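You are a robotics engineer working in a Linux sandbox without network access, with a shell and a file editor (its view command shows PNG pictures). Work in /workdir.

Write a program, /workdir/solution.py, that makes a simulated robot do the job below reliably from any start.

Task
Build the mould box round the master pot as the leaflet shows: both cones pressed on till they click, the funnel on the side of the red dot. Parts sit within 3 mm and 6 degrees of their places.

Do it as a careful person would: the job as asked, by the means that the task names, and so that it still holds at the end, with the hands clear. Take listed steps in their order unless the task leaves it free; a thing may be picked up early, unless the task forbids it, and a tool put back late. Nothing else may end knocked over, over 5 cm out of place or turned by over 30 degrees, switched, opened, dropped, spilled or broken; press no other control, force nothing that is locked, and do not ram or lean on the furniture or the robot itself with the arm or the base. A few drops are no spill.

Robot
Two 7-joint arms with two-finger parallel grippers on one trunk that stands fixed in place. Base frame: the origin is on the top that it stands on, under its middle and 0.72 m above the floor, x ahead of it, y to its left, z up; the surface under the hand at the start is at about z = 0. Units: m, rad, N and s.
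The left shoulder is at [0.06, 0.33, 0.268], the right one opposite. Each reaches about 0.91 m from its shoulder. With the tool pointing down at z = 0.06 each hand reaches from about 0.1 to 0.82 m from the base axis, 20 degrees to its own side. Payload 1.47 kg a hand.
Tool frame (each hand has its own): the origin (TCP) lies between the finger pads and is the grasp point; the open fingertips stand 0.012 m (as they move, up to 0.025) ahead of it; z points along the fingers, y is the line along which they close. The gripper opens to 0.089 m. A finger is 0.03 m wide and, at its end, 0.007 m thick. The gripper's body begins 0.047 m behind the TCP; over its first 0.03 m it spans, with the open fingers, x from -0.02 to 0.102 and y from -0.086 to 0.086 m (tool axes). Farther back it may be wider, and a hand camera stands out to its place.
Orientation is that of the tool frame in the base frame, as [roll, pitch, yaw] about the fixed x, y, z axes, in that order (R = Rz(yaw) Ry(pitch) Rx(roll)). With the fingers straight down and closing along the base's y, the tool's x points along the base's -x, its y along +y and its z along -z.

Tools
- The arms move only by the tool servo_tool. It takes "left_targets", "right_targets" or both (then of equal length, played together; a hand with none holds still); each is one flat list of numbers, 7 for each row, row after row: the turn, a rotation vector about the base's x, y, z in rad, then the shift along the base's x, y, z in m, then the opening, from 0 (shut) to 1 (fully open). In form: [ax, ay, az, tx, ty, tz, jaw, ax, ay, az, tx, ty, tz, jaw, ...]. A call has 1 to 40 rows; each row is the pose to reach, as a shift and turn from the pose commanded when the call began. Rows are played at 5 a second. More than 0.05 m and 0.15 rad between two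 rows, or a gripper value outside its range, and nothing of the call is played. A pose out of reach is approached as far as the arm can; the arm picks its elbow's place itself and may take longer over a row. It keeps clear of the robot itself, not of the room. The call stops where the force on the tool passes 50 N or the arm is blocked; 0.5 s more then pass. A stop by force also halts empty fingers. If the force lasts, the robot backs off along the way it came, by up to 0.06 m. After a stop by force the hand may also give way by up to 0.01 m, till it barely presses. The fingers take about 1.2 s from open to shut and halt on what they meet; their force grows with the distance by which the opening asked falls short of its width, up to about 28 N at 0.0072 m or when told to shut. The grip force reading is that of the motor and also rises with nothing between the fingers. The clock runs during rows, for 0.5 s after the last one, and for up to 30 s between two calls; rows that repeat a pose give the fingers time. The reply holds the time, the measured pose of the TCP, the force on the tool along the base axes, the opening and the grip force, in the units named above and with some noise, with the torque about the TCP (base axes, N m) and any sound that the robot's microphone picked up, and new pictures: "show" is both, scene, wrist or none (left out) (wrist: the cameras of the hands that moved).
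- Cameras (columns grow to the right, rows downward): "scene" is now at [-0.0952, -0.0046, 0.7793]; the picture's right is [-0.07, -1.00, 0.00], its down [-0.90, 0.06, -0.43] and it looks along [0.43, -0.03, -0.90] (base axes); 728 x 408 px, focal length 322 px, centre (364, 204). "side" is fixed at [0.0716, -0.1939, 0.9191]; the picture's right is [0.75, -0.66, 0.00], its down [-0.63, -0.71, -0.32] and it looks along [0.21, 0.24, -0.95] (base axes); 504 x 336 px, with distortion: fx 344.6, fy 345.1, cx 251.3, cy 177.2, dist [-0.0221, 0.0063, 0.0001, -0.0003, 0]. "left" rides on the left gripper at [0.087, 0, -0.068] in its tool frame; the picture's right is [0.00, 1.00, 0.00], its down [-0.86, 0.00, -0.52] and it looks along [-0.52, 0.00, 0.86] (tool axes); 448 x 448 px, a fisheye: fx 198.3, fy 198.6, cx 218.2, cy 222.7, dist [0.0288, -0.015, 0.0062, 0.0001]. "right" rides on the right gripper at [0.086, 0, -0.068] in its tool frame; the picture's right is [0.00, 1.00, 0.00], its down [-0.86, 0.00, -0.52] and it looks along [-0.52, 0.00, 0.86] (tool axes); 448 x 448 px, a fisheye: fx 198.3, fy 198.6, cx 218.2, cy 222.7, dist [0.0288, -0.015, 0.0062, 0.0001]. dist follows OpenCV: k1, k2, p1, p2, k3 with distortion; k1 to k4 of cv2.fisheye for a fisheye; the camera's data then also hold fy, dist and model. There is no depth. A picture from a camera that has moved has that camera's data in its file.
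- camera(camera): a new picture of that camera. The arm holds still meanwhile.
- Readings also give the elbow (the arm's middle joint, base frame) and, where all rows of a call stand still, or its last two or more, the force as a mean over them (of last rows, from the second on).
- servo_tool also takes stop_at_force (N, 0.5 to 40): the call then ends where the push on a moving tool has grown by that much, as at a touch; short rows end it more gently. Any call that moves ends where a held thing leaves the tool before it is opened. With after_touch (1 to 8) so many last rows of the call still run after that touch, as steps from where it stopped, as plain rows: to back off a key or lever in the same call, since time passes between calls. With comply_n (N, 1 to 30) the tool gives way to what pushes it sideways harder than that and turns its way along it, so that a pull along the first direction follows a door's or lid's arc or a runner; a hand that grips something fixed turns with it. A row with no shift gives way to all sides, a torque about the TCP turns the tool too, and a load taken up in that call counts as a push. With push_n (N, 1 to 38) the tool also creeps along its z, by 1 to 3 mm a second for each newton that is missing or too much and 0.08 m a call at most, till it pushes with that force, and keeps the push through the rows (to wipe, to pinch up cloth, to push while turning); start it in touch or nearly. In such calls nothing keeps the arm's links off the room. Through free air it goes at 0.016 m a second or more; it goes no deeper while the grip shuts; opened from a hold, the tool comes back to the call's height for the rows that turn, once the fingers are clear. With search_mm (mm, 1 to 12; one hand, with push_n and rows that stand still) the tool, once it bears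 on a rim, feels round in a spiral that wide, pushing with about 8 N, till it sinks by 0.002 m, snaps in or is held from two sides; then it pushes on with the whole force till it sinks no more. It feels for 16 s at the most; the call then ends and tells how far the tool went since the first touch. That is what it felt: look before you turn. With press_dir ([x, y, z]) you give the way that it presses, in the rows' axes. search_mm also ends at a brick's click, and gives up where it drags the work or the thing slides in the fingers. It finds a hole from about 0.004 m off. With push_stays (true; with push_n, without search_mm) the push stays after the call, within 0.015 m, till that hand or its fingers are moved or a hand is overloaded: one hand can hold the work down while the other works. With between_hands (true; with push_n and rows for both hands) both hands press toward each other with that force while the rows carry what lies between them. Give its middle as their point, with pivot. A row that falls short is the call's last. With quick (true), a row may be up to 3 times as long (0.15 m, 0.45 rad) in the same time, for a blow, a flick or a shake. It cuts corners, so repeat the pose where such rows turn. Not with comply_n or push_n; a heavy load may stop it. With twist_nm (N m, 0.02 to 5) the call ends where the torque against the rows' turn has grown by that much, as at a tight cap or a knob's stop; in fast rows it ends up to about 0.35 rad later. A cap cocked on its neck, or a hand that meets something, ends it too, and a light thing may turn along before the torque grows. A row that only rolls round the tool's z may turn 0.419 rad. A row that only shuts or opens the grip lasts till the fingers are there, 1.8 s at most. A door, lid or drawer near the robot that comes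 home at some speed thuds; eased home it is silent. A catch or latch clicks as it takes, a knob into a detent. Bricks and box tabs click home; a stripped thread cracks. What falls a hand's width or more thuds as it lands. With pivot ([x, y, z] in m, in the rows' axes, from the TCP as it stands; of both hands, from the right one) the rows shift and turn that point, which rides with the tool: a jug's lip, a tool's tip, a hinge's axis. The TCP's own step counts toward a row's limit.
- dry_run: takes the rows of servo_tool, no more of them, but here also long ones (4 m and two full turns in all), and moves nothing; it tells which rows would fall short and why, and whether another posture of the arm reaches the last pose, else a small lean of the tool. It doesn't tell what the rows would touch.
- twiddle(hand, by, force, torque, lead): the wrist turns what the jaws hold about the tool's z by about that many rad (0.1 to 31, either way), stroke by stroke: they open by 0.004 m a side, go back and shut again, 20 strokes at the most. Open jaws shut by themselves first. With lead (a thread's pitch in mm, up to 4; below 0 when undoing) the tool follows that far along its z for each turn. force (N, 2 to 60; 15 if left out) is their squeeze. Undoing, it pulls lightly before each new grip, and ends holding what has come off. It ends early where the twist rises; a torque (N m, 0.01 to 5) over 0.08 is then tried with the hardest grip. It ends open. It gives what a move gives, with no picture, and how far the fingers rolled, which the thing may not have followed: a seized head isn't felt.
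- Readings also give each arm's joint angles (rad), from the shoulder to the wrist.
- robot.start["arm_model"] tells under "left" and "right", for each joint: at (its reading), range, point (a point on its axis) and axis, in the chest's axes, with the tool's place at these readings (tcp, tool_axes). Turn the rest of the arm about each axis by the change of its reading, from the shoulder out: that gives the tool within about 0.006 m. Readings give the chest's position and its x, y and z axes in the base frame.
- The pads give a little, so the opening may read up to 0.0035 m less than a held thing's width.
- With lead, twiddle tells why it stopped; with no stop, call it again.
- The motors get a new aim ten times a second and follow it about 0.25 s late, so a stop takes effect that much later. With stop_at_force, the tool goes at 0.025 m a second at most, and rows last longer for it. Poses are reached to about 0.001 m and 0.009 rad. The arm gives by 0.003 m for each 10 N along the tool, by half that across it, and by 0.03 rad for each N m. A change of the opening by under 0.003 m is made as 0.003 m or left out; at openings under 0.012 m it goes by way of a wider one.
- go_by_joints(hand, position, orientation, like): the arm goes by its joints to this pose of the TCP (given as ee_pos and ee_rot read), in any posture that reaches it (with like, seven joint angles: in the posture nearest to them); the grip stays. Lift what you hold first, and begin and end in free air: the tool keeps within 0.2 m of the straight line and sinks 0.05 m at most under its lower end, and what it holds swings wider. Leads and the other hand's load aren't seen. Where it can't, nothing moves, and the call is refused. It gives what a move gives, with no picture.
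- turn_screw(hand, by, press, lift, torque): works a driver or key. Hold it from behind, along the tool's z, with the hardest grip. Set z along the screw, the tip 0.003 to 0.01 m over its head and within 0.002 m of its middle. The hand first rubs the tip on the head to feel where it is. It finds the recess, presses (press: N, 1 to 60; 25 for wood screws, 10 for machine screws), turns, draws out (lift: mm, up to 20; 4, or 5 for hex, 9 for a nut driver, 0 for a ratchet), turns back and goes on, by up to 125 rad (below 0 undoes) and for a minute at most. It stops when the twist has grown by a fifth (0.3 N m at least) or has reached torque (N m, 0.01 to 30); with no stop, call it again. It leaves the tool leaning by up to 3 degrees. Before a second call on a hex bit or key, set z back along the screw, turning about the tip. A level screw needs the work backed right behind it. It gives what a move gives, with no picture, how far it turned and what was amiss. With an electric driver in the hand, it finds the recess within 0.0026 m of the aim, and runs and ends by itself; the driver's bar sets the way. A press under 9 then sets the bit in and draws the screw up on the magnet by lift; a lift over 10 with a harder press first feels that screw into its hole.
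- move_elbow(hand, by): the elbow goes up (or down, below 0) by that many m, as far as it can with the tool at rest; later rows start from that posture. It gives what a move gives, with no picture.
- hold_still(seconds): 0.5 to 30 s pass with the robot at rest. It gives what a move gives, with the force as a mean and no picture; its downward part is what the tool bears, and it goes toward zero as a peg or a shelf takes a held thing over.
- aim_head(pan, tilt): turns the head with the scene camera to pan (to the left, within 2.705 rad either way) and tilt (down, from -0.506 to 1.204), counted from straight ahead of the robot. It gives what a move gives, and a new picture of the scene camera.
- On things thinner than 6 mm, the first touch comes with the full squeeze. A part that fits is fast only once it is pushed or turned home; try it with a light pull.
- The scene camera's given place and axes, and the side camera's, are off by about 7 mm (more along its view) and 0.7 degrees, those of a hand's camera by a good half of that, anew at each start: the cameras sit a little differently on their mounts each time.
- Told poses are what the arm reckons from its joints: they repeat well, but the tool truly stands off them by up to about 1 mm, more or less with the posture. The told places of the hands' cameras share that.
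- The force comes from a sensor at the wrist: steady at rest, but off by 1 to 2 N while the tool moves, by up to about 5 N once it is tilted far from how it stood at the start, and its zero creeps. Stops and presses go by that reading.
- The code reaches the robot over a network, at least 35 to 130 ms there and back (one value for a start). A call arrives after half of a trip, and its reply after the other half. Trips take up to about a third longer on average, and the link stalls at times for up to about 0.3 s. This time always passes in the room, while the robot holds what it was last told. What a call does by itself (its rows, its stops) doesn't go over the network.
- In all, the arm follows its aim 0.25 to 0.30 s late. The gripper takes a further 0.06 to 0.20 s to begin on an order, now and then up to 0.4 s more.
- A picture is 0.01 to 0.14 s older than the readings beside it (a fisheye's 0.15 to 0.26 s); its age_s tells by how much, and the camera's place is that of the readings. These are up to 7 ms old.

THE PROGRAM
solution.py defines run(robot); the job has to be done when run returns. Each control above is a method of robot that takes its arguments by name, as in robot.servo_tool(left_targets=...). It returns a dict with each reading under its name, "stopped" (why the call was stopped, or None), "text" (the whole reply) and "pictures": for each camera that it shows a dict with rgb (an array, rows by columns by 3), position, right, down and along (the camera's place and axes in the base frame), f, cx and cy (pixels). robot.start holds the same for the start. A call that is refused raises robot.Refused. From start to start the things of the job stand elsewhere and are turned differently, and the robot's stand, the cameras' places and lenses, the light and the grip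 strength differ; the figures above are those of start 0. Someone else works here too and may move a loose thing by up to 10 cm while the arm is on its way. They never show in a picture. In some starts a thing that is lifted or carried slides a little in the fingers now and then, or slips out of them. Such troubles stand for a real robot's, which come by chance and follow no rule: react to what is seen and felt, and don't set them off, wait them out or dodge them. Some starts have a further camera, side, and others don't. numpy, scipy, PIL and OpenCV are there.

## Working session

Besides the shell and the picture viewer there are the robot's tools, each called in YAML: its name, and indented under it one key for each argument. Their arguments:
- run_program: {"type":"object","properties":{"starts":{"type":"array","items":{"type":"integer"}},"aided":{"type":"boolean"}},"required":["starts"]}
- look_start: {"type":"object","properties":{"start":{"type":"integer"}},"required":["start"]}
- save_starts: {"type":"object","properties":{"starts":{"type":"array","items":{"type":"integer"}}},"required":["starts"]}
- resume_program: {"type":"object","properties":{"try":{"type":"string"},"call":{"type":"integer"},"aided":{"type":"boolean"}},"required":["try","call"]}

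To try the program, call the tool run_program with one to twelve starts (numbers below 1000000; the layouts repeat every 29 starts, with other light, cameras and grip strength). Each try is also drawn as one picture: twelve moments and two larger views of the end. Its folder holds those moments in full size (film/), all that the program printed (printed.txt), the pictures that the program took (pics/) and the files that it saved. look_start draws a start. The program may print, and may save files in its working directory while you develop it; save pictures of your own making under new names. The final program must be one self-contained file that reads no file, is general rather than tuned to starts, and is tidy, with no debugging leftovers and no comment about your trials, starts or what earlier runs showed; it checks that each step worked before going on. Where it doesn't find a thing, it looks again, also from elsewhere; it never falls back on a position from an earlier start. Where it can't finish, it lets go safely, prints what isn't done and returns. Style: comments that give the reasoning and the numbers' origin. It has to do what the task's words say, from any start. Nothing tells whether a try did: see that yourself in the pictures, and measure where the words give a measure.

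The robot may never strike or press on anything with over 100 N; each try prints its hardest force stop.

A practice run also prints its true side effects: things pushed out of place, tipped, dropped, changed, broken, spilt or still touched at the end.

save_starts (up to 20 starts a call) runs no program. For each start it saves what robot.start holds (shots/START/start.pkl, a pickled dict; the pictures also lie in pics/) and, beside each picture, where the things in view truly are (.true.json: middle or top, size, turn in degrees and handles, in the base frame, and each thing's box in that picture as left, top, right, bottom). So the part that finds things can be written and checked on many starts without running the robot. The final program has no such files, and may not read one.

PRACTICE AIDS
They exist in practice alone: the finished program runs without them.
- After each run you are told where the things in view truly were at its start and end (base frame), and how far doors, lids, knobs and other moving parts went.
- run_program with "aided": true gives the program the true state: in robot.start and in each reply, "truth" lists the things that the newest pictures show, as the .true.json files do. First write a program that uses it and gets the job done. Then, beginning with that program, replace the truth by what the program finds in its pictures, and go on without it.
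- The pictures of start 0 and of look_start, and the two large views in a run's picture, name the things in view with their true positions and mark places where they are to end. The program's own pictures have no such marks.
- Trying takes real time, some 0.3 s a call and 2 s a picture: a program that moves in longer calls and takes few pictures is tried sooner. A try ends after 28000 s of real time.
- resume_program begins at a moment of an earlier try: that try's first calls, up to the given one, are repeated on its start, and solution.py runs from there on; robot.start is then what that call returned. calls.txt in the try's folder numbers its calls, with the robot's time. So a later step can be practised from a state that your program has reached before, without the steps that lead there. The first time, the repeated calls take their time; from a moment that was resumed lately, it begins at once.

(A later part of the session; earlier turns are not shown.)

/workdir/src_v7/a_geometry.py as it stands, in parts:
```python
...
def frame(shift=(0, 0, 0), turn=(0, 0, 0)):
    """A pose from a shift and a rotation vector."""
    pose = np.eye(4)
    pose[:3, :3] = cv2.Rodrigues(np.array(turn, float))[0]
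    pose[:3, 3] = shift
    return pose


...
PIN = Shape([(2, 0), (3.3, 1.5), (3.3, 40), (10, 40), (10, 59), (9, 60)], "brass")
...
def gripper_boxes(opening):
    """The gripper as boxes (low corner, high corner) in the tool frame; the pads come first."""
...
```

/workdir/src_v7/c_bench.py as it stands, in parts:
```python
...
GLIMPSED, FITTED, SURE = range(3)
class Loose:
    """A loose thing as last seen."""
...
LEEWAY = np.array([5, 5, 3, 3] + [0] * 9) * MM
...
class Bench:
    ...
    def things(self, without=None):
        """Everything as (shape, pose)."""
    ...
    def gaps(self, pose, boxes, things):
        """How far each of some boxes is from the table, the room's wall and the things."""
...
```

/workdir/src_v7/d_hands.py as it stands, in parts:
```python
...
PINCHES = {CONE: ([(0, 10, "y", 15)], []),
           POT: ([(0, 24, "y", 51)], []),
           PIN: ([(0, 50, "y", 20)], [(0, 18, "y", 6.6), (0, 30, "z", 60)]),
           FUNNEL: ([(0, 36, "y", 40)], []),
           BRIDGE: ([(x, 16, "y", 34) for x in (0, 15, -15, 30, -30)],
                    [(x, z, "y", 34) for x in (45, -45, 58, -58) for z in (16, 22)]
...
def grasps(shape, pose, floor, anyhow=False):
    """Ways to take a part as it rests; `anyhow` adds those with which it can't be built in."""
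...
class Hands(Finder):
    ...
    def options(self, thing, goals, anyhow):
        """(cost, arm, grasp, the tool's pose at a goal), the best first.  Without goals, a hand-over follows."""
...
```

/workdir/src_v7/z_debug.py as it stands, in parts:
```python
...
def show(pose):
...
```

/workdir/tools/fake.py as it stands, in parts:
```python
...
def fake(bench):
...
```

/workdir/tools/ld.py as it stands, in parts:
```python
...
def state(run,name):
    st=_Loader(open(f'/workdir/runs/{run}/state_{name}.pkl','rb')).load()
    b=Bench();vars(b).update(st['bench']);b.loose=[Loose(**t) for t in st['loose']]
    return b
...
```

View /workdir/runs/052_start147/film.png

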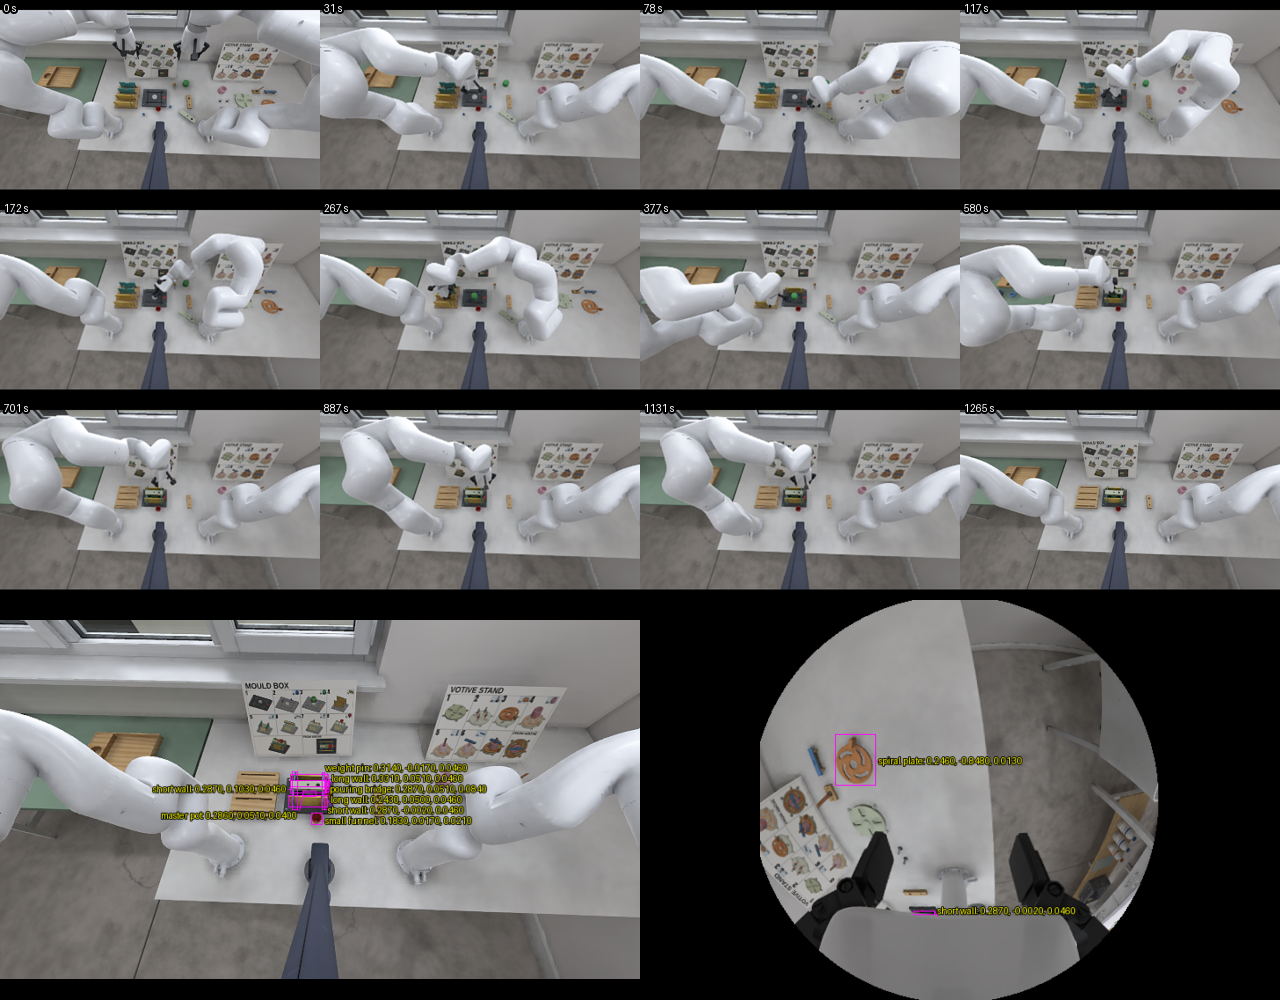

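```bash
cd /workdir && grep -n "===== the weight pin" runs/052_start147/log.txt; sed -n 205,246p runs/052_start147/log.txt | cut -c1-230; ls runs/052_start147/ | head -40; ls runs/052_start147/pics | tail -5
```

```text
215:[462 589s] ===== the weight pin
[445 571s] gripped 33.9 of 34; off [-0.2  0.   0.3] F [0.5 1.  1. ]
[446 572s]    route vias 0 rows 13 top 0.135
[450 577s]    fit held: x [-0.9  0.   1.2  0.3 -3.8  5.2  0. ] swell 0.2 merit 0.77 n 134
[450 577s]    fit plate: x [ 0.4  0.3  0.   1.9 -4.5  1.3] swell -0.4 merit 0.67 n 215
[453 579s]    fit held: x [-0.7 -0.   1.1 -0.  -3.7  5.6  0. ] swell 0.1 merit 0.75 n 134
[453 579s]    fit plate: x [ 0.4  0.3  0.   2.1 -5.   1. ] swell -0.4 merit 0.65 n 201
[457 584s] DEPTH BRIDGE 3 N [ 0.  -0.1 -0.1]
[462 589s]    fit seated: x [ 0.1  0.6 -0.6 -0.2  0.4 -5.9] swell 0.1 merit 0.85 n 134
[462 589s]    foot [-0.6  0.5 -0.6 -0.6 -0.3 -0.6] 1
[462 589s] CHECKPOINT built8 real 626s
[462 589s] ===== the weight pin
[462 589s]    20 picks
[462 589s] no plan: refused 0
[462 589s]    438 picks
[464 589s] plan left pick [ 397 -109   22] h-91 t0 open 76 place [ 380 -149   22] h-91 t0 refused 0
[468 601s]    fit found: x [ 0.4 -1.4 -0.  -0.  -0.  -1.2] swell -0.8 merit 0.75 n 42
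[475 611s] gripped 60.1 of 60; off [ 0.9 -0.3  0.7] F [0.  0.5 0.8]
[476 612s]    route vias 0 rows 6 top 0.063
[479 618s] put down [-0.   0.4  0. ]
[484 622s] map PIN[ 381 -153] l90 y-2 g1 e[2 0 0] | HOLDER[ 264 -220] l0 y180 g1 ; all: FHP
[488 626s]    fit sure: x [ 0.   0.  -0.  -0.   0.   0.2] swell -0.6 merit 0.82 n 42
[488 626s] map PIN[ 380 -153] l90 y0 g2 e[1 0 0] ; all: FHP
[488 626s]    32 picks
[490 626s] plan left pick [ 411 -153   29] h0 t-13 open 36 place [297  67 125] h-120 t77 refused 0
[493 633s]    fit found: x [ 1.6  0.7 -0.   0.   0.  -4.1] swell -0.7 merit 0.88 n 43
[500 642s] gripped 19.5 of 20; off [ 0.5  0.4 -0.4] F [0.4 1.  0.9]
[501 644s]    route vias 1 rows 38 top 0.198
[503 647s]    reply: stopped in row 12 (left hand): the held thing left the tool; the commanded pose is now the measured one {'heard': 'thud'}
[503 647s] TROUBLE it slipped
[506 649s] map PIN[301  -2] l90 y-45 g1 e[-13  15 -20] | HOLDER[ 263 -219] l0 y-180 g1 ; all: FHP
[510 654s]    fit sure: x [-1.1  0.3 -0.   0.   0.  -0.9] swell -0.4 merit 0.31 n 33
[510 654s] map FUNNEL[164  31] l65 y-53 g1 e[-19  14  -6] | PIN[332 -26] l90 y151 g1 e[ 18  -9 -20] ; all: FHP
[522 670s]    tumbled: [0.6] [314 -17  78] h152 t-1
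[522 670s]    fit tumbled: x [-0.1 -0.  -0.5  2.7 -0.2  0. ] swell -0.5 merit 0.60 n 112
[522 670s] map PIN[315 -17] l179 y167 g2 e[1 0 2] ; all: FHP
[522 670s]    0 picks
[522 670s] no plan: refused 0
[522 670s]    0 picks
[522 670s] no plan: refused 0
[522 670s]    0 picks
[522 670s] no plan: refused 0
[522 670s] TROUBLE no way to take it was found
calls.txt
film
film.png
fit_0043_000_found.jpg
fit_0065_001_found.jpg
fit_0077_002_held.jpg
fit_0080_003_held.jpg
fit_0092_004_seated.jpg
fit_0101_005_found.jpg
fit_0122_006_found.jpg
fit_0134_007_held.jpg
fit_0137_008_held.jpg
fit_0150_009_seated.jpg
fit_0159_010_found.jpg
fit_0171_011_held.jpg
fit_0174_012_held.jpg
fit_0183_013_seated.jpg
fit_0188_014_found.jpg
fit_0200_015_held.jpg
fit_0203_016_held.jpg
fit_0217_017_seated.jpg
fit_0217_018_seated.jpg
fit_0222_019_found.jpg
fit_0285_020_tumbled.jpg
fit_0285_021_tumbled.jpg
fit_0285_022_tumbled.jpg
fit_0285_023_tumbled.jpg
fit_0290_024_found.jpg
fit_0302_025_held.jpg
fit_0305_026_held.jpg
fit_0318_027_seated.jpg
fit_0318_028_seated.jpg
fit_0323_029_found.jpg
fit_0339_030_found.jpg
fit_0351_031_held.jpg
fit_0354_032_held.jpg
fit_0367_033_seated.jpg
fit_0367_034_seated.jpg
fit_0388_035_tumbled.jpg
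fit_0388_036_tumbled.jpg
792_left.png
796_left.json
796_left.png
799_left.json
799_left.png
```

```bash
cd /workdir && ls runs/052_start147/ | grep -E "fit_05(1|2)" ; python3 - <<'E'
import glob,cv2,numpy as np
fs=sorted(glob.glob('runs/052_start147/fit_0522_*'))
ims=[cv2.imread(f) for f in fs[:4]]
h=max(i.shape[0] for i in ims)
ims=[cv2.resize(i,(int(i.shape[1]*440/i.shape[0]),440)) for i in ims]
cv2.imwrite('/tmp/a.png',np.hstack(ims))
print([i.shape for i in ims])
E
sed -n 1,374p src/a_geometry.py
```

```text
fit_0522_051_tumbled.jpg
fit_0522_052_tumbled.jpg
fit_0522_053_tumbled.jpg
[(440, 440, 3), (440, 440, 3), (440, 440, 3)]
"""Build the mould box round the master pot, in the leaflet's order.

    cones -> pot -> long walls -> short walls -> bridge -> weight pin -> funnel

The scene camera gives a rough map.  Everything precise comes from the hand cameras:
the known outlines of the parts are fitted to the edges in their pictures.  Just before
a part is put in, the held part and its seat are measured in one and the same picture,
so errors of the arm and of the camera's mount cancel.  The last millimetres are felt.

Each step is one loop: find the part, look at how it lies, plan a grasp that also suits its
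seat, put it in, and see that it sits there.  Whatever goes wrong raises Trouble; the hands
are then emptied and the loop starts over from what the cameras show.

Poses are 4 x 4 matrices.  Lengths are in metres, except outlines and grasps, which are given
in millimetres.  Figures for the robot come from its description and its arm model; the measures
and colours of the parts come from calibrated pictures of the kit.  Costs have no unit: they
only rank choices, and 1 stands for a mild drawback.
"""
import contextlib
import itertools
from collections import namedtuple

import cv2
import numpy as np
from scipy.ndimage import gaussian_filter1d
from scipy.spatial import cKDTree
from scipy.spatial.transform import Rotation

MM = 1e-3
DEG = np.pi / 180
UP = np.array([0.0, 0.0, 1.0])
FINGERS_DOWN = np.diag([1.0, -1, -1, 1])


# --------------------------------------------------------------------------- poses

def frame(shift=(0, 0, 0), turn=(0, 0, 0)):
    """A pose from a shift and a rotation vector."""
    pose = np.eye(4)
    pose[:3, :3] = cv2.Rodrigues(np.array(turn, float))[0]
    pose[:3, 3] = shift
    return pose


def from_axes(x, y, z, origin):
    return np.vstack([np.column_stack([x, y, z, origin]), (0, 0, 0, 1)])


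def spot(x=0.0, y=0.0, z=0.0, yaw=0.0):
    return frame((x, y, z), (0, 0, yaw))


def inverse(pose):
    return np.linalg.inv(pose)


def carry(pose, points):
    return points @ pose[:3, :3].T + pose[:3, 3]


def shifted(pose, shift):
    return frame(shift) @ pose


def raised(pose, height):
    return shifted(pose, UP * height)


def backed(tool, distance):
    """A tool pose drawn back as steeply upward as the plane between its pads allows."""
    return shifted(tool, unit(UP - tool[2, 1] * tool[:3, 1]) * distance)


def turned(pose, turn, about):
    """The pose turned by a rotation vector (base axes) about a point."""
    return frame(about, turn) @ shifted(pose, -np.asarray(about))


def turn_between(start, end):
    return Rotation.from_matrix(end[:3, :3] @ start[:3, :3].T).as_rotvec()


def norm(vector):
    return np.linalg.norm(vector, axis=-1)


def unit(vector):
    return vector / (norm(vector)[..., None] + 1e-12)


def wrap(angle):
    return (angle + np.pi) % (2 * np.pi) - np.pi


def azimuth(vector):
    return np.arctan2(vector[1], vector[0])


def level(angle):
    return np.array([np.cos(angle), np.sin(angle), 0.0])


def lean_of(pose):
    """The angle between a part's own z axis and the vertical."""
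    return np.arccos(np.clip(pose[2, 2], -1, 1))


def tool_pose(position, heading, tilt=0.0):
    """Fingers down and the camera toward `heading`; a positive tilt lifts the camera's side."""
    return spot(*position, heading) @ frame(turn=(0, -tilt, 0)) @ FINGERS_DOWN


def lean_turn(tool):
    """The rotation vector that has taken a tool's fingers away from straight down."""
    return unit(np.cross(tool[:3, 2], UP)) * np.arccos(np.clip(-tool[2, 2], -1, 1))


def leans(tool):
    return tool[2, 2] > -np.cos(25 * DEG)


def upright(tool):
    return turned(tool, -lean_turn(tool), tool[:3, 3])


def between(start, end, share):
    pose = frame(turn=turn_between(start, end) * share) @ start
    pose[:3, 3] = start[:3, 3] + (end[:3, 3] - start[:3, 3]) * share
    return pose


def apart(first, second):
    """The distance and the angle between two poses."""
    return np.array([norm(first[:3, 3] - second[:3, 3]), norm(turn_between(first, second))])


def box_span(origin, rays, low, high):
    """Where rays enter and leave an axis-aligned box (they miss it if enter > leave)."""
    rays = np.where(np.abs(rays) < 1e-9, 1e-9, rays)
    first, second = (low - origin) / rays, (high - origin) / rays
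    return np.minimum(first, second).max(-1), np.maximum(first, second).min(-1)


# --------------------------------------------------------------------------- shapes

class Shape:
    """An anticlockwise outline in the x-z plane, either extruded along y or spun round z.

    The origin is the middle of the bottom.  `tint` names the colour channel in which
    the shape stands out; `marks` are further edges on its top, as (channel, points,
    tangents, outward directions).
    """

    def __init__(self, half_outline, tint, thickness=None, marks=()):
        half = np.array(half_outline, float) * MM
        self.outline = np.vstack([half, half[::-1] * [-1, 1]])
        self.tint, self.marks, self.spun = tint, marks, thickness is None
        width = half[:, 0].max()
        self.depth = width if self.spun else thickness * MM / 2
        self.low = np.array([-width, -self.depth, half[:, 1].min()])
        self.high = np.array([width, self.depth, half[:, 1].max()])
        self.box = np.array([[self.low, self.high]])
        self.middle = (self.low + self.high) / 2
        self.radius = norm(self.high - self.middle)
        self.sides = np.roll(self.outline, -1, 0) - self.outline
        self.normals = unit(self.sides[:, ::-1] * [1, -1])
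        self.ridges = self._spun_ridges(len(half)) if self.spun else self._extruded_ridges()
        self.skin = self._skin()

    def _spun_ridges(self, count):
        """Points on the outer edges, 2.6 mm apart, as (point, tangent, the two faces' normals)."""
        rows = []
        for i in range(count):
            radius, height = self.outline[i]
            for angle in np.linspace(0, 2 * np.pi, max(12, int(radius * 2400)), endpoint=False):
                out = level(angle)
                faces = [out * n[0] + UP * n[1] for n in (self.normals[i - 1], self.normals[i])]
                if self._convex(i):
                    rows.append([out * radius + UP * height, np.cross(UP, out), *faces])
        return np.array(rows)

    def _extruded_ridges(self):
        """The same for a prism, whose straight edges need a point only every 5 mm."""
        rows, across = [], np.array([0.0, 1.0, 0.0])

        def lift(flat):
            return np.array([flat[0], 0.0, flat[1]])

        for i, corner in enumerate(self.outline):
            side, face = lift(self.sides[i]), lift(self.normals[i])
            for share in spread(norm(side), 5 * MM):
                for sign in (-1, 1):
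                    point = lift(corner) + side * share + across * sign * self.depth
                    rows.append([point, unit(side), face, across * sign])
            if self._convex(i):
                # A wall's ends are only 6 mm wide but tell where it is lengthwise: sample densely.
                for share in spread(2 * self.depth, max(self.depth / 6, 1.2 * MM)):
                    point = lift(corner) + across * (2 * share - 1) * (self.depth - 0.8 * MM)
                    rows.append([point, across, lift(self.normals[i - 1]), face])
        return np.array(rows)

    def _convex(self, i):
        return self.sides[i - 1] @ self.normals[i] > 0

    def _skin(self):
        """Points on the surface, 5 mm apart (10 on large things): the shape as an obstacle."""
        pitch = 5 * MM if self.radius < 0.125 else 10 * MM
        counts = np.ceil((self.high - self.low) / pitch).astype(int) + 1
        axes = [np.linspace(*span) for span in zip(self.low, self.high, counts)]
        grid = np.stack(np.meshgrid(*axes), -1).reshape(-1, 3)
        gap = self.distance(grid)
        return np.vstack([grid[(gap < 1e-6) & (gap > -0.8 * pitch)], self.ridges[:, 0]])

    def distance(self, points):
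        """Signed distance of points (in the shape's frame) from its surface."""
        first = np.hypot(points[..., 0], points[..., 1]) if self.spun else points[..., 0]
        offset = np.stack([first, points[..., 2]], -1)[..., None, :] - self.outline
        share = np.clip((offset * self.sides).sum(-1) / (self.sides ** 2).sum(-1), 0, 1)
        gap = norm(offset - share[..., None] * self.sides).min(-1)
        rise = np.where(self.sides[:, 1] == 0, 1e-12, self.sides[:, 1])
        along = offset[..., 1] / rise
        passed = (offset[..., 1] > 0) != (offset[..., 1] > self.sides[:, 1])
        inside = (passed & (offset[..., 0] < along * self.sides[:, 0])).sum(-1) % 2 == 1
        gap = np.where(inside, -gap, gap)
        return gap if self.spun else np.maximum(gap, np.abs(points[..., 1]) - self.depth)

    def edges(self, eye):
        """The edges seen from `eye`, as a list like `marks`: the silhouette, then the marks."""
        point, tangent, first, second = self.ridges.transpose(1, 0, 2)
        facing = [((eye - point) * face).sum(1) > 0 for face in (first, second)]
        rim = list(np.stack([point, tangent, unit(first + second)], 1)[facing[0] != facing[1]])
        if self.spun:
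            rim += self._flanks(eye)
        marks = [mark for mark in self.marks if eye[2] > mark[1][0, 2]]
        return [(self.tint, *np.array(rim).transpose(1, 0, 2)), *marks]

    def _flanks(self, eye):
        """The lines along which the sight grazes each cone-shaped section."""
        rows = []
        for i in range(len(self.outline) // 2 - 1):
            (radius, height), side, face = self.outline[i], self.sides[i], self.normals[i]
            if face[0] < 0.05:
                continue
            cosine = (radius - face[1] * (eye[2] - height) / face[0]) / (norm(eye[:2]) + 1e-9)
            for sign in (-1, 1) if abs(cosine) < 1 else ():
                out = level(azimuth(eye) + sign * np.arccos(cosine))
                slope = out * side[0] + UP * side[1]
                for share in spread(norm(side), 2 * MM):
                    rows.append([out * radius + UP * height + slope * share, unit(slope),
                                 out * face[0] + UP * face[1]])
        return rows

    def blocks(self, eye, points, beyond=False):
        """Which sight lines from the eye to the points (or on beyond them) meet the shape."""
        rays = points - eye
        enter, leave = box_span(eye, rays, self.low, self.high)
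        enter = np.maximum(enter, 1.0 if beyond else 0.0)
        leave = leave if beyond else np.minimum(leave, 1.0)
        hit = enter < leave
        if hit.any():
            steps = np.linspace(enter[hit], leave[hit], 14, axis=1)[:, 1:-1, None]
            hit[hit] = (self.distance(eye + steps * rays[hit, None]) < 0).any(1)
        return hit


def spread(length, spacing):
    """Evenly spread shares of a length, clear of its ends."""
    count = max(1, int(round(length / spacing)))
    return (np.arange(count) + 0.5) / count


def disc_mark(tint, x, z, radius):
    """The rim of a level dot or hole."""
    out = np.array([level(a) for a in np.linspace(0, 2 * np.pi, 24, endpoint=False)])
    return tint, (np.array([x, 0, z]) + radius * out) * MM, np.cross(UP, out), out


def groove_marks():
    """The upper edges of the four grooves (6.5 mm wide) between their crossings."""
    rows = []
    for along, across, offset, reach in (((1, 0, 0), (0, 1, 0), 44, 46), ((0, 1, 0), (1, 0, 0), 53, 37)):
        along, across = np.array(along, float), np.array(across, float)
        for side, edge in itertools.product((-1, 1), repeat=2):
            for step in [*np.linspace(-reach, reach, 14), -reach - 17, reach + 17]:
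                point = along * step + across * (side * offset + edge * 3.25) + UP * 16
                rows.append([point * MM, along, across * edge])
    return ("dark", *np.array(rows).transpose(1, 0, 2))


# The plate's x axis points at the red dot, the bridge's at the funnel's hole.
PLATE = Shape([(95, 0), (95, 16)], "dark", 150, [groove_marks(), disc_mark("red", 77.5, 16, 11)])
BOSS = Shape([(22.5, 16), (21, 26)], None)
PEG = Shape([(2.5, 0), (2.5, 7.5)], None)
RACK = Shape([(85, 0), (85, 16)], "wood", 194)
HOLDER = Shape([(55, 0), (55, 19)], "wood", 30)     # a block that is not part of the job
COLUMN = Shape([(50, 0), (50, 400)], None)          # the trunk, or an arm's pedestal
CONE = Shape([(7.9, 0), (6.7, 17.2), (5, 19), (2.4, 20)], "blue")
POT = Shape([(25.3, 0), (25.3, 32), (23.1, 39), (17.7, 44), (11.5, 45.5), (11.5, 48)], "green")
LONG_WALL = Shape([(68, 0), (70, 2), (70, 84), (58, 84), (56.5, 80), (56.5, 42), (49.5, 42), (49.5, 80),
                   (48, 84)], "yellow", 6)
SHORT_WALL = Shape([(40.5, 0), (40.5, 42), (47.5, 42), (47.5, 0), (59, 0), (61, 2), (61, 84), (19, 84),
                    (18, 76)], "teal", 6)
BRIDGE = Shape([(57, 8), (57, 0), (64, 0), (64, 24)], "sage", 34,
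               [disc_mark("dark", 0, 24, 4.4), disc_mark("dark", 36, 24, 7.3)])
PIN = Shape([(2, 0), (3.3, 1.5), (3.3, 40), (10, 40), (10, 59), (9, 60)], "brass")
FUNNEL = Shape([(5.3, 0), (6.4, 1.5), (6.4, 12), (9.3, 12), (20, 29.5), (20, 42)], "red")

WALLS = (LONG_WALL, SHORT_WALL)

PLATE_TOP = 16 * MM
RED_DOT = Shape([(11, 0), (11, 0.2)], "red"), spot(77.5 * MM, 0, PLATE_TOP)
BOSS_TOP = 26.5 * MM
PEGS = (spot(36 * MM, 27 * MM, PLATE_TOP), spot(-36 * MM, -27 * MM, PLATE_TOP))

# The walls stand 55 mm apart in the rack, 4 mm above the table, the long ones first.
RACK_SLOTS = [(shape, spot(0, y * MM, 4 * MM)) for shape, y in
              ((LONG_WALL, -82.5), (LONG_WALL, -27.5), (SHORT_WALL, 27.5), (SHORT_WALL, 82.5))]


# --------------------------------------------------------------------------- the gripper

FULL_OPENING = 0.0887
AMPLE = 0.02        # more clearance than this makes no difference


def tip_ahead(opening):
    """How far the fingertips stand ahead of the TCP: 12 to 25 mm, as the linkage swings them on an arc."""
    return np.interp(opening, [0, 0.013, 0.027, 0.04, 0.053, 0.071, 0.089],
                     [0.0243, 0.0247, 0.0246, 0.0236, 0.0219, 0.018, 0.012])


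def gripper_boxes(opening):
    """The gripper as boxes (low corner, high corner) in the tool frame; the pads come first."""
    tip, pad = tip_ahead(opening) / MM, opening / 2 / MM
    boxes = []
    for (x, y, z) in (((-15, 15), (pad, pad + 7), (tip - 45, tip)),            # finger with its pad
                      ((-4, 4), (pad, pad + 16), (tip - 45, tip - 7)),         # the rib on its back
                      ((-15, 15), (pad, pad + 26), (-50, tip - 42)),           # its hinge
                      ((-8, 8), (pad + 5, min(pad + 48, 86)), (-85, tip - 58))):   # knuckle
        boxes += [(x, y, z), (x, (-y[1], -y[0]), z)]
    boxes += [((-23, 33), (-53, 53), (-85, -47)),       # body
              ((-38, 38), (-53, 53), (-160, -85)),
              ((-58, -35), (-20, 20), (-125, -85)),     # block on its back
              ((30, 108), (-23, 23), (-130, -47)),      # camera and bracket
              ((-48, 48), (-48, 48), (-290, -160))]     # wrist
    return np.array(boxes, float).transpose(0, 2, 1) * MM


def clearances(pose, boxes, obstacles):
    """Each box's least distance from obstacle points (negative: inside), up to AMPLE."""
    points = carry(inverse(pose), obstacles)
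    near = ((points > boxes[:, 0].min(0) - AMPLE) & (points < boxes[:, 1].max(0) + AMPLE)).all(1)
    return box_distances(boxes, points[near, None]).min(0, initial=AMPLE)


def box_distances(boxes, points):
    outside = np.maximum(boxes[:, 0] - points, points - boxes[:, 1])
    return norm(np.maximum(outside, 0)) + np.minimum(outside.max(-1), 0)


def lowest_points(pose, boxes, axis=UP):
    """The height of each box's lowest corner, or its like along another axis."""
    return axis @ pose[:3, 3] + (boxes * (axis @ pose[:3, :3])).min(1).sum(1)


def gap_between(first, second):
    """The least distance between two grippers, each given as (pose, opening), up to AMPLE."""
    shares = np.stack(np.meshgrid(*[np.linspace(0, 1, 5)] * 3), -1).reshape(-1, 1, 3)
    gaps = []
    for (pose, opening), (other, other_opening) in ((first, second), (second, first)):
        low, high = gripper_boxes(other_opening).transpose(1, 0, 2)
        points = carry(other, (low + shares * (high - low)).reshape(-1, 3))
        gaps.append(clearances(pose, gripper_boxes(opening), points).min())
    return min(gaps)
```

View /tmp/a.png

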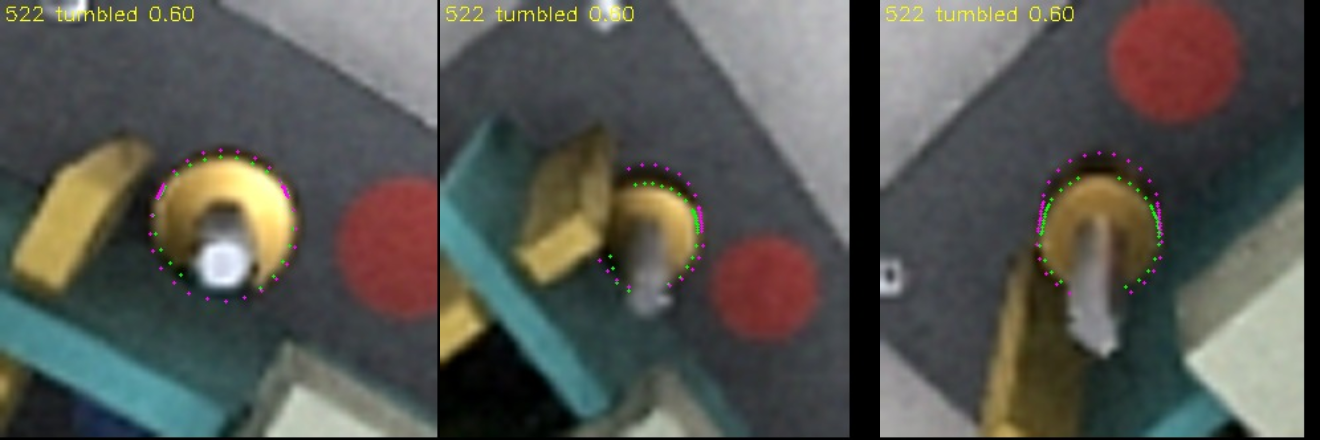

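```bash
cd /workdir && cat tools/ld.py tools/fake.py; python3 - <<'E'
import glob,re
n=0;tot=0
for f in sorted(glob.glob('runs/0[345]*_start*/log.txt')):
    r=int(f.split('/')[1][:3])
    if r<36 or r in (51,): continue
    L=open(f).read().split('\n')
    if not any('CHECKPOINT prepared' in l for l in L): continue
    tot+=1
    step=''
    for i,l in enumerate(L):
        if '=====' in l: step=l.split('===== ')[1]
        if 'TROUBLE it slipped' in l:
            nxt=[x for x in L[i:i+25] if ' map ' in x and ' g2 ' in x]
            print(f.split('/')[1],step,'|',nxt[0].split('map ')[1][:70] if nxt else None)
print(tot)
E
```

```text
import sys,json,glob,time,pickle,os
sys.path[:0]=['/workdir','/workdir/tools']
import solution as S
from solution import *
from solution import _Loader
S.trace=lambda *w: print(*w)
def picture(png):
    d=json.load(open(png[:-4]+'.json'));d['rgb']=cv2.imread(png)[...,::-1].copy()
    return d
def state(run,name):
    st=_Loader(open(f'/workdir/runs/{run}/state_{name}.pkl','rb')).load()
    b=Bench();vars(b).update(st['bench']);b.loose=[Loose(**t) for t in st['loose']]
    return b
def looks(run):
    out=[]
    with open(f'/workdir/runs/{run}/looks.pkl','rb') as f:
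        while True:
            try: out.append(_Loader(f).load())
            except EOFError: break
    pngs=sorted(p for p in glob.glob(f'/workdir/runs/{run}/pics/*.png') if ('left' in p or 'right' in p) and '/000_' not in p)
    pngs.sort(key=lambda p:int(os.path.basename(p).split('_')[0]))
    for l,p in zip(out,pngs): l['png']=p
    return {l['calls']:l for l in out}
def view(run,call):
    l=looks(run)[call]
    v=View(picture(l['png']),l['tool'],l['mount'],l['opening']); v.look=l
    return v
def tile(v,things,matches=(),size=400,pad=25):
    im=np.clip(v.rgb,0,255).astype(np.uint8)[...,::-1]
    P=np.vstack([v.pixels(carry(p,e[1])) for s,p in things for e in s.edges(carry(inverse(p),v.eye))])
    lo=np.maximum(P.min(0)-pad,0).astype(int);hi=np.minimum(P.max(0)+pad,v.size).astype(int)
    sc=size/max(hi-lo)
    im=cv2.resize(im[lo[1]:hi[1],lo[0]:hi[0]],None,fx=sc,fy=sc,interpolation=cv2.INTER_CUBIC)
    F=[m[3][m[5]] for m in matches if m[0] is v]
    for pts,c in ((np.vstack(F) if F else [],(0,255,0)),(P,(255,0,255))):
        for q in pts: cv2.circle(im,tuple(int(a) for a in np.round((q-lo+.5)*sc-.5)),1,c,-1)
    out=np.zeros((size,size,3),np.uint8); out[:im.shape[0],:im.shape[1]]=im[:size,:size]
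    return out
def save(tiles,path='/workdir/view/m.png',cols=4):
    h=max(t.shape[0] for t in tiles); w=max(t.shape[1] for t in tiles)
    im=np.zeros((h*((len(tiles)-1)//cols+1),w*min(cols,len(tiles)),3),np.uint8)
    for i,t in enumerate(tiles): im[i//cols*h:i//cols*h+t.shape[0],i%cols*w:i%cols*w+t.shape[1]]=t
    cv2.imwrite(path,im)
def bgr(v): return np.ascontiguousarray(np.clip(v.rgb,0,255).astype(np.uint8)[...,::-1])
from ld import *
def fake(bench):
    class R:
        start={}
        class Refused(Exception): pass
    b=Builder(R()); b.bench=bench
    for arm in b.arms:
        b.link.readings[f'{arm.name}_ee_pos']=arm.ready[:3,3]
        b.link.readings[f'{arm.name}_ee_rot']=Rotation.from_matrix(arm.ready[:3,:3]).as_euler('xyz')
        b.link.readings[f'{arm.name}_joint angles']=[0,-.6,0,2.3,0,1.46,0]
        b.link.readings[f'{arm.name}_opening']=0.0887
    return b
036_start90 the bridge | BRIDGE[ 421 -113] l1 y147 g2 e[0 0 0] ; all: BFHP
036_start90 the bridge | BRIDGE[ 415 -114] l1 y144 g2 e[0 0 0] ; all: BFHP
036_start91 the weight pin | PIN[146  14] l91 y59 g2 e[ 0  0 -1] ; all: FHP
036_start94 the weight pin | PIN[428 234] l90 y-68 g2 e[-1 -1 -1] ; all: FHP
036_start98 the second cone | CONE[466 203] l95 y-101 g2 e[0 0 1] ; all: BCFHPP
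043_start102 the first cone | CONE[150 122] l95 y101 g2 e[ 0 -1  1] ; all: BCCFHPP
043_start103 the second cone | CONE[223  65] l95 y-56 g2 e[0 0 1] ; all: BCFHPPPPP
043_start103 the second cone | CONE[305  28] l38 y-38 g2 e[0 0 0] ; all: BCFHPPPPP
043_start103 the second short wall | FUNNEL[146 -52] l0 y19 g1 e[-2  1  0] | HOLDER[ 262 -220] l0 y-179 g2 
043_start103 the second short wall | None
043_start104 the pot | POT[274 190] l1 y-20 g2 e[ 1 -1  0] ; all: BFHPP
043_start105 the weight pin | PIN[342  69] l90 y-33 g2 e[-1  1  0] ; all: FHP
043_start107 the second cone | BRIDGE[ 375 -218] l0 y-175 g1 e[ 0 -1  0] | CONE[ 387 -115] l95 y131 g
043_start107 the second short wall | BRIDGE[ 374 -218] l0 y-175 g2 e[-1 -1  0] ; all: BFHP
043_start108 the first cone | CONE[328  -8] l91 y-167 g2 e[1 0 1] ; all: BCCCFHPP
043_start108 the pot | POT[177 -59] l104 y-12 g2 e[0 0 0] ; all: BFHPP
043_start108 the bridge | BRIDGE[ 169 -322] l0 y-90 g1 e[0 0 0] | HOLDER[ 263 -271] l0 y180 g2 ;
043_start108 the weight pin | PIN[ 254 -119] l90 y-141 g2 e[0 0 0] ; all: FHP
043_start99 the second cone | CONE[ 207 -104] l95 y76 g2 e[ 0 -1  1] ; all: BCFHPP
044_start114 the first cone | CONE[178  29] l95 y101 g2 e[-9 -2  0] | POT[117  93] l0 y3 g1 e[0 0 0]
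047_start114 the bridge | BRIDGE[ 425 -260] l176 y-137 g2 e[ 0  1 -2] ; all: BFHP
047_start123 the first short wall | None
047_start123 the bridge | BRIDGE[ 418 -209] l0 y151 g2 e[0 1 0] ; all: BFHP
047_start123 the bridge | BRIDGE[ 420 -261] l1 y136 g2 e[0 0 0] ; all: BFHP
047_start127 the second short wall | SHORT_WALL[469 286] l104 y-2 g2 e[1 0 1] ; all: BFHPS
047_start129 the bridge | BRIDGE[163   8] l1 y65 g2 e[ 1  0 -1] ; all: BFHP
047_start129 the bridge | BRIDGE[166   6] l0 y60 g2 e[ 1  0 -1] ; all: BFHP
047_start131 the bridge | BRIDGE[ 441 -221] l0 y102 g2 e[0 0 0] ; all: BFHP
048_start114 the first long wall | None
048_start114 the second short wall | SHORT_WALL[368 316] l8 y90 g2 e[1 0 0] ; all: BFHPS
048_start132 the first long wall | LONG_WALL[268 251] l9 y-89 g2 e[1 0 0] ; all: BFHLP
048_start135 the first long wall | LONG_WALL[249 223] l90 y157 g2 e[0 0 1] ; all: BFHLP
048_start138 the first short wall | None
048_start138 the first short wall | None
048_start138 the second short wall | SHORT_WALL[363 211] l8 y90 g2 e[1 0 0] ; all: BFHPS
048_start138 the bridge | BRIDGE[  83 -150] l0 y123 g2 e[ 0  0 -1] ; all: BFHP
048_start138 the bridge | BRIDGE[  71 -157] l1 y125 g2 e[0 0 0] ; all: BFHP
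050_start50 the second short wall | BRIDGE[ 167 -322] l0 y-90 g2 e[-1  0  0] | HOLDER[ 261 -271] l0 y180 g
052_start145 the first cone | CONE[382  -6] l95 y-67 g2 e[ 0 -1  1] ; all: BCCFHPP
052_start146 the pot | POT[324  26] l0 y15 g2 e[ 0 -1  0] ; all: BFHPP
052_start147 the second long wall | None
052_start147 the first short wall | None
052_start147 the weight pin | PIN[315 -17] l179 y167 g2 e[1 0 2] ; all: FHP
052_start148 the first cone | CONE[355  74] l28 y139 g2 e[-1  0  1] ; all: BCCFHPP
052_start149 the weight pin | PIN[ 195 -266] l90 y70 g2 e[0 0 0] ; all: FHP
052_start152 the weight pin | PIN[454 116] l91 y121 g2 e[ 0  0 -1] ; all: FHP
76
```

```bash
cd /workdir && cat > /tmp/p.py <<'E'
import sys; sys.path[:0]=['/workdir/tools']
from fake import *
b=fake(state('052_start147','built8'))
b.bench.loose=[t for t in b.bench.loose if t.shape is not PIN]
pose=frame((0.3145,-0.017,0.076),(np.pi,0,0))
t=Loose(PIN,pose,SURE); b.bench.loose.append(t)
for extra in ([],[(0,6,'y',6.6)],[(0,3,'y',6.6)]):
    S.PINCHES[PIN]=(PINCHES[PIN][0],[(0, 18, "y", 6.6), (0, 30, "z", 60)]+extra)
    t0=time.time()
    o=list(b.options(t,[],True))
    print(extra,len(o),time.time()-t0)
    for c,arm,g,_ in o[:4]: print('  ',round(c,1),arm.name,show(g.tool),g.opening)
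E
python3 /tmp/p.py
```

```text
   0 picks
[] 0 12.781195878982544
   0 picks
[(0, 6, 'y', 6.6)] 0 17.8404541015625
   0 picks
[(0, 3, 'y', 6.6)] 0 18.510446786880493
```

```bash
cd /workdir && cat > /tmp/p.py <<'E'
import sys; sys.path[:0]=['/workdir/tools']
from fake import *
b=fake(state('052_start147','built8'))
b.bench.loose=[t for t in b.bench.loose if t.shape is not PIN]
pose=frame((0.3145,-0.017,0.076),(np.pi,0,0))
t=Loose(PIN,pose,SURE); b.bench.loose.append(t)
print(show(b.bench.plate))
S.PINCHES[PIN]=([],[(0,4,'y',6.6)])
res=[]
th=b.bench.things()
for g in grasps(PIN,pose,0.016,True):
    room=b.bench.gaps(g.tool,gripper_boxes(g.opening),th)+LEEWAY
    res.append((room.min(),room.argmin(),g))
res.sort(key=lambda r:-r[0])
for r,k,g in res[:10]: print(round(r*1000,1),k,show(g.tool),g.opening)
E
python3 /tmp/p.py
```

```text
[287.2  50.2   0. ] yaw-90.2 lean0.0
4.1 1 [314 -28  88] h-90 t0 0.0146
4.1 0 [314 -28  88] h90 t0 0.0146
4.0 0 [314 -32  84] h-90 t-15 0.0146
3.8 1 [314 -34  81] h90 t25 0.0146
3.8 0 [314 -34  81] h-90 t-25 0.0146
3.2 1 [314 -36  75] h90 t45 0.0146
2.9 0 [314 -34  81] h90 t25 0.022600000000000002
2.9 0 [314 -36  75] h90 t45 0.022600000000000002
2.9 1 [314 -34  81] h-90 t-25 0.022600000000000002
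2.4 1 [310 -35  70] h75 t60 0.022600000000000002
```

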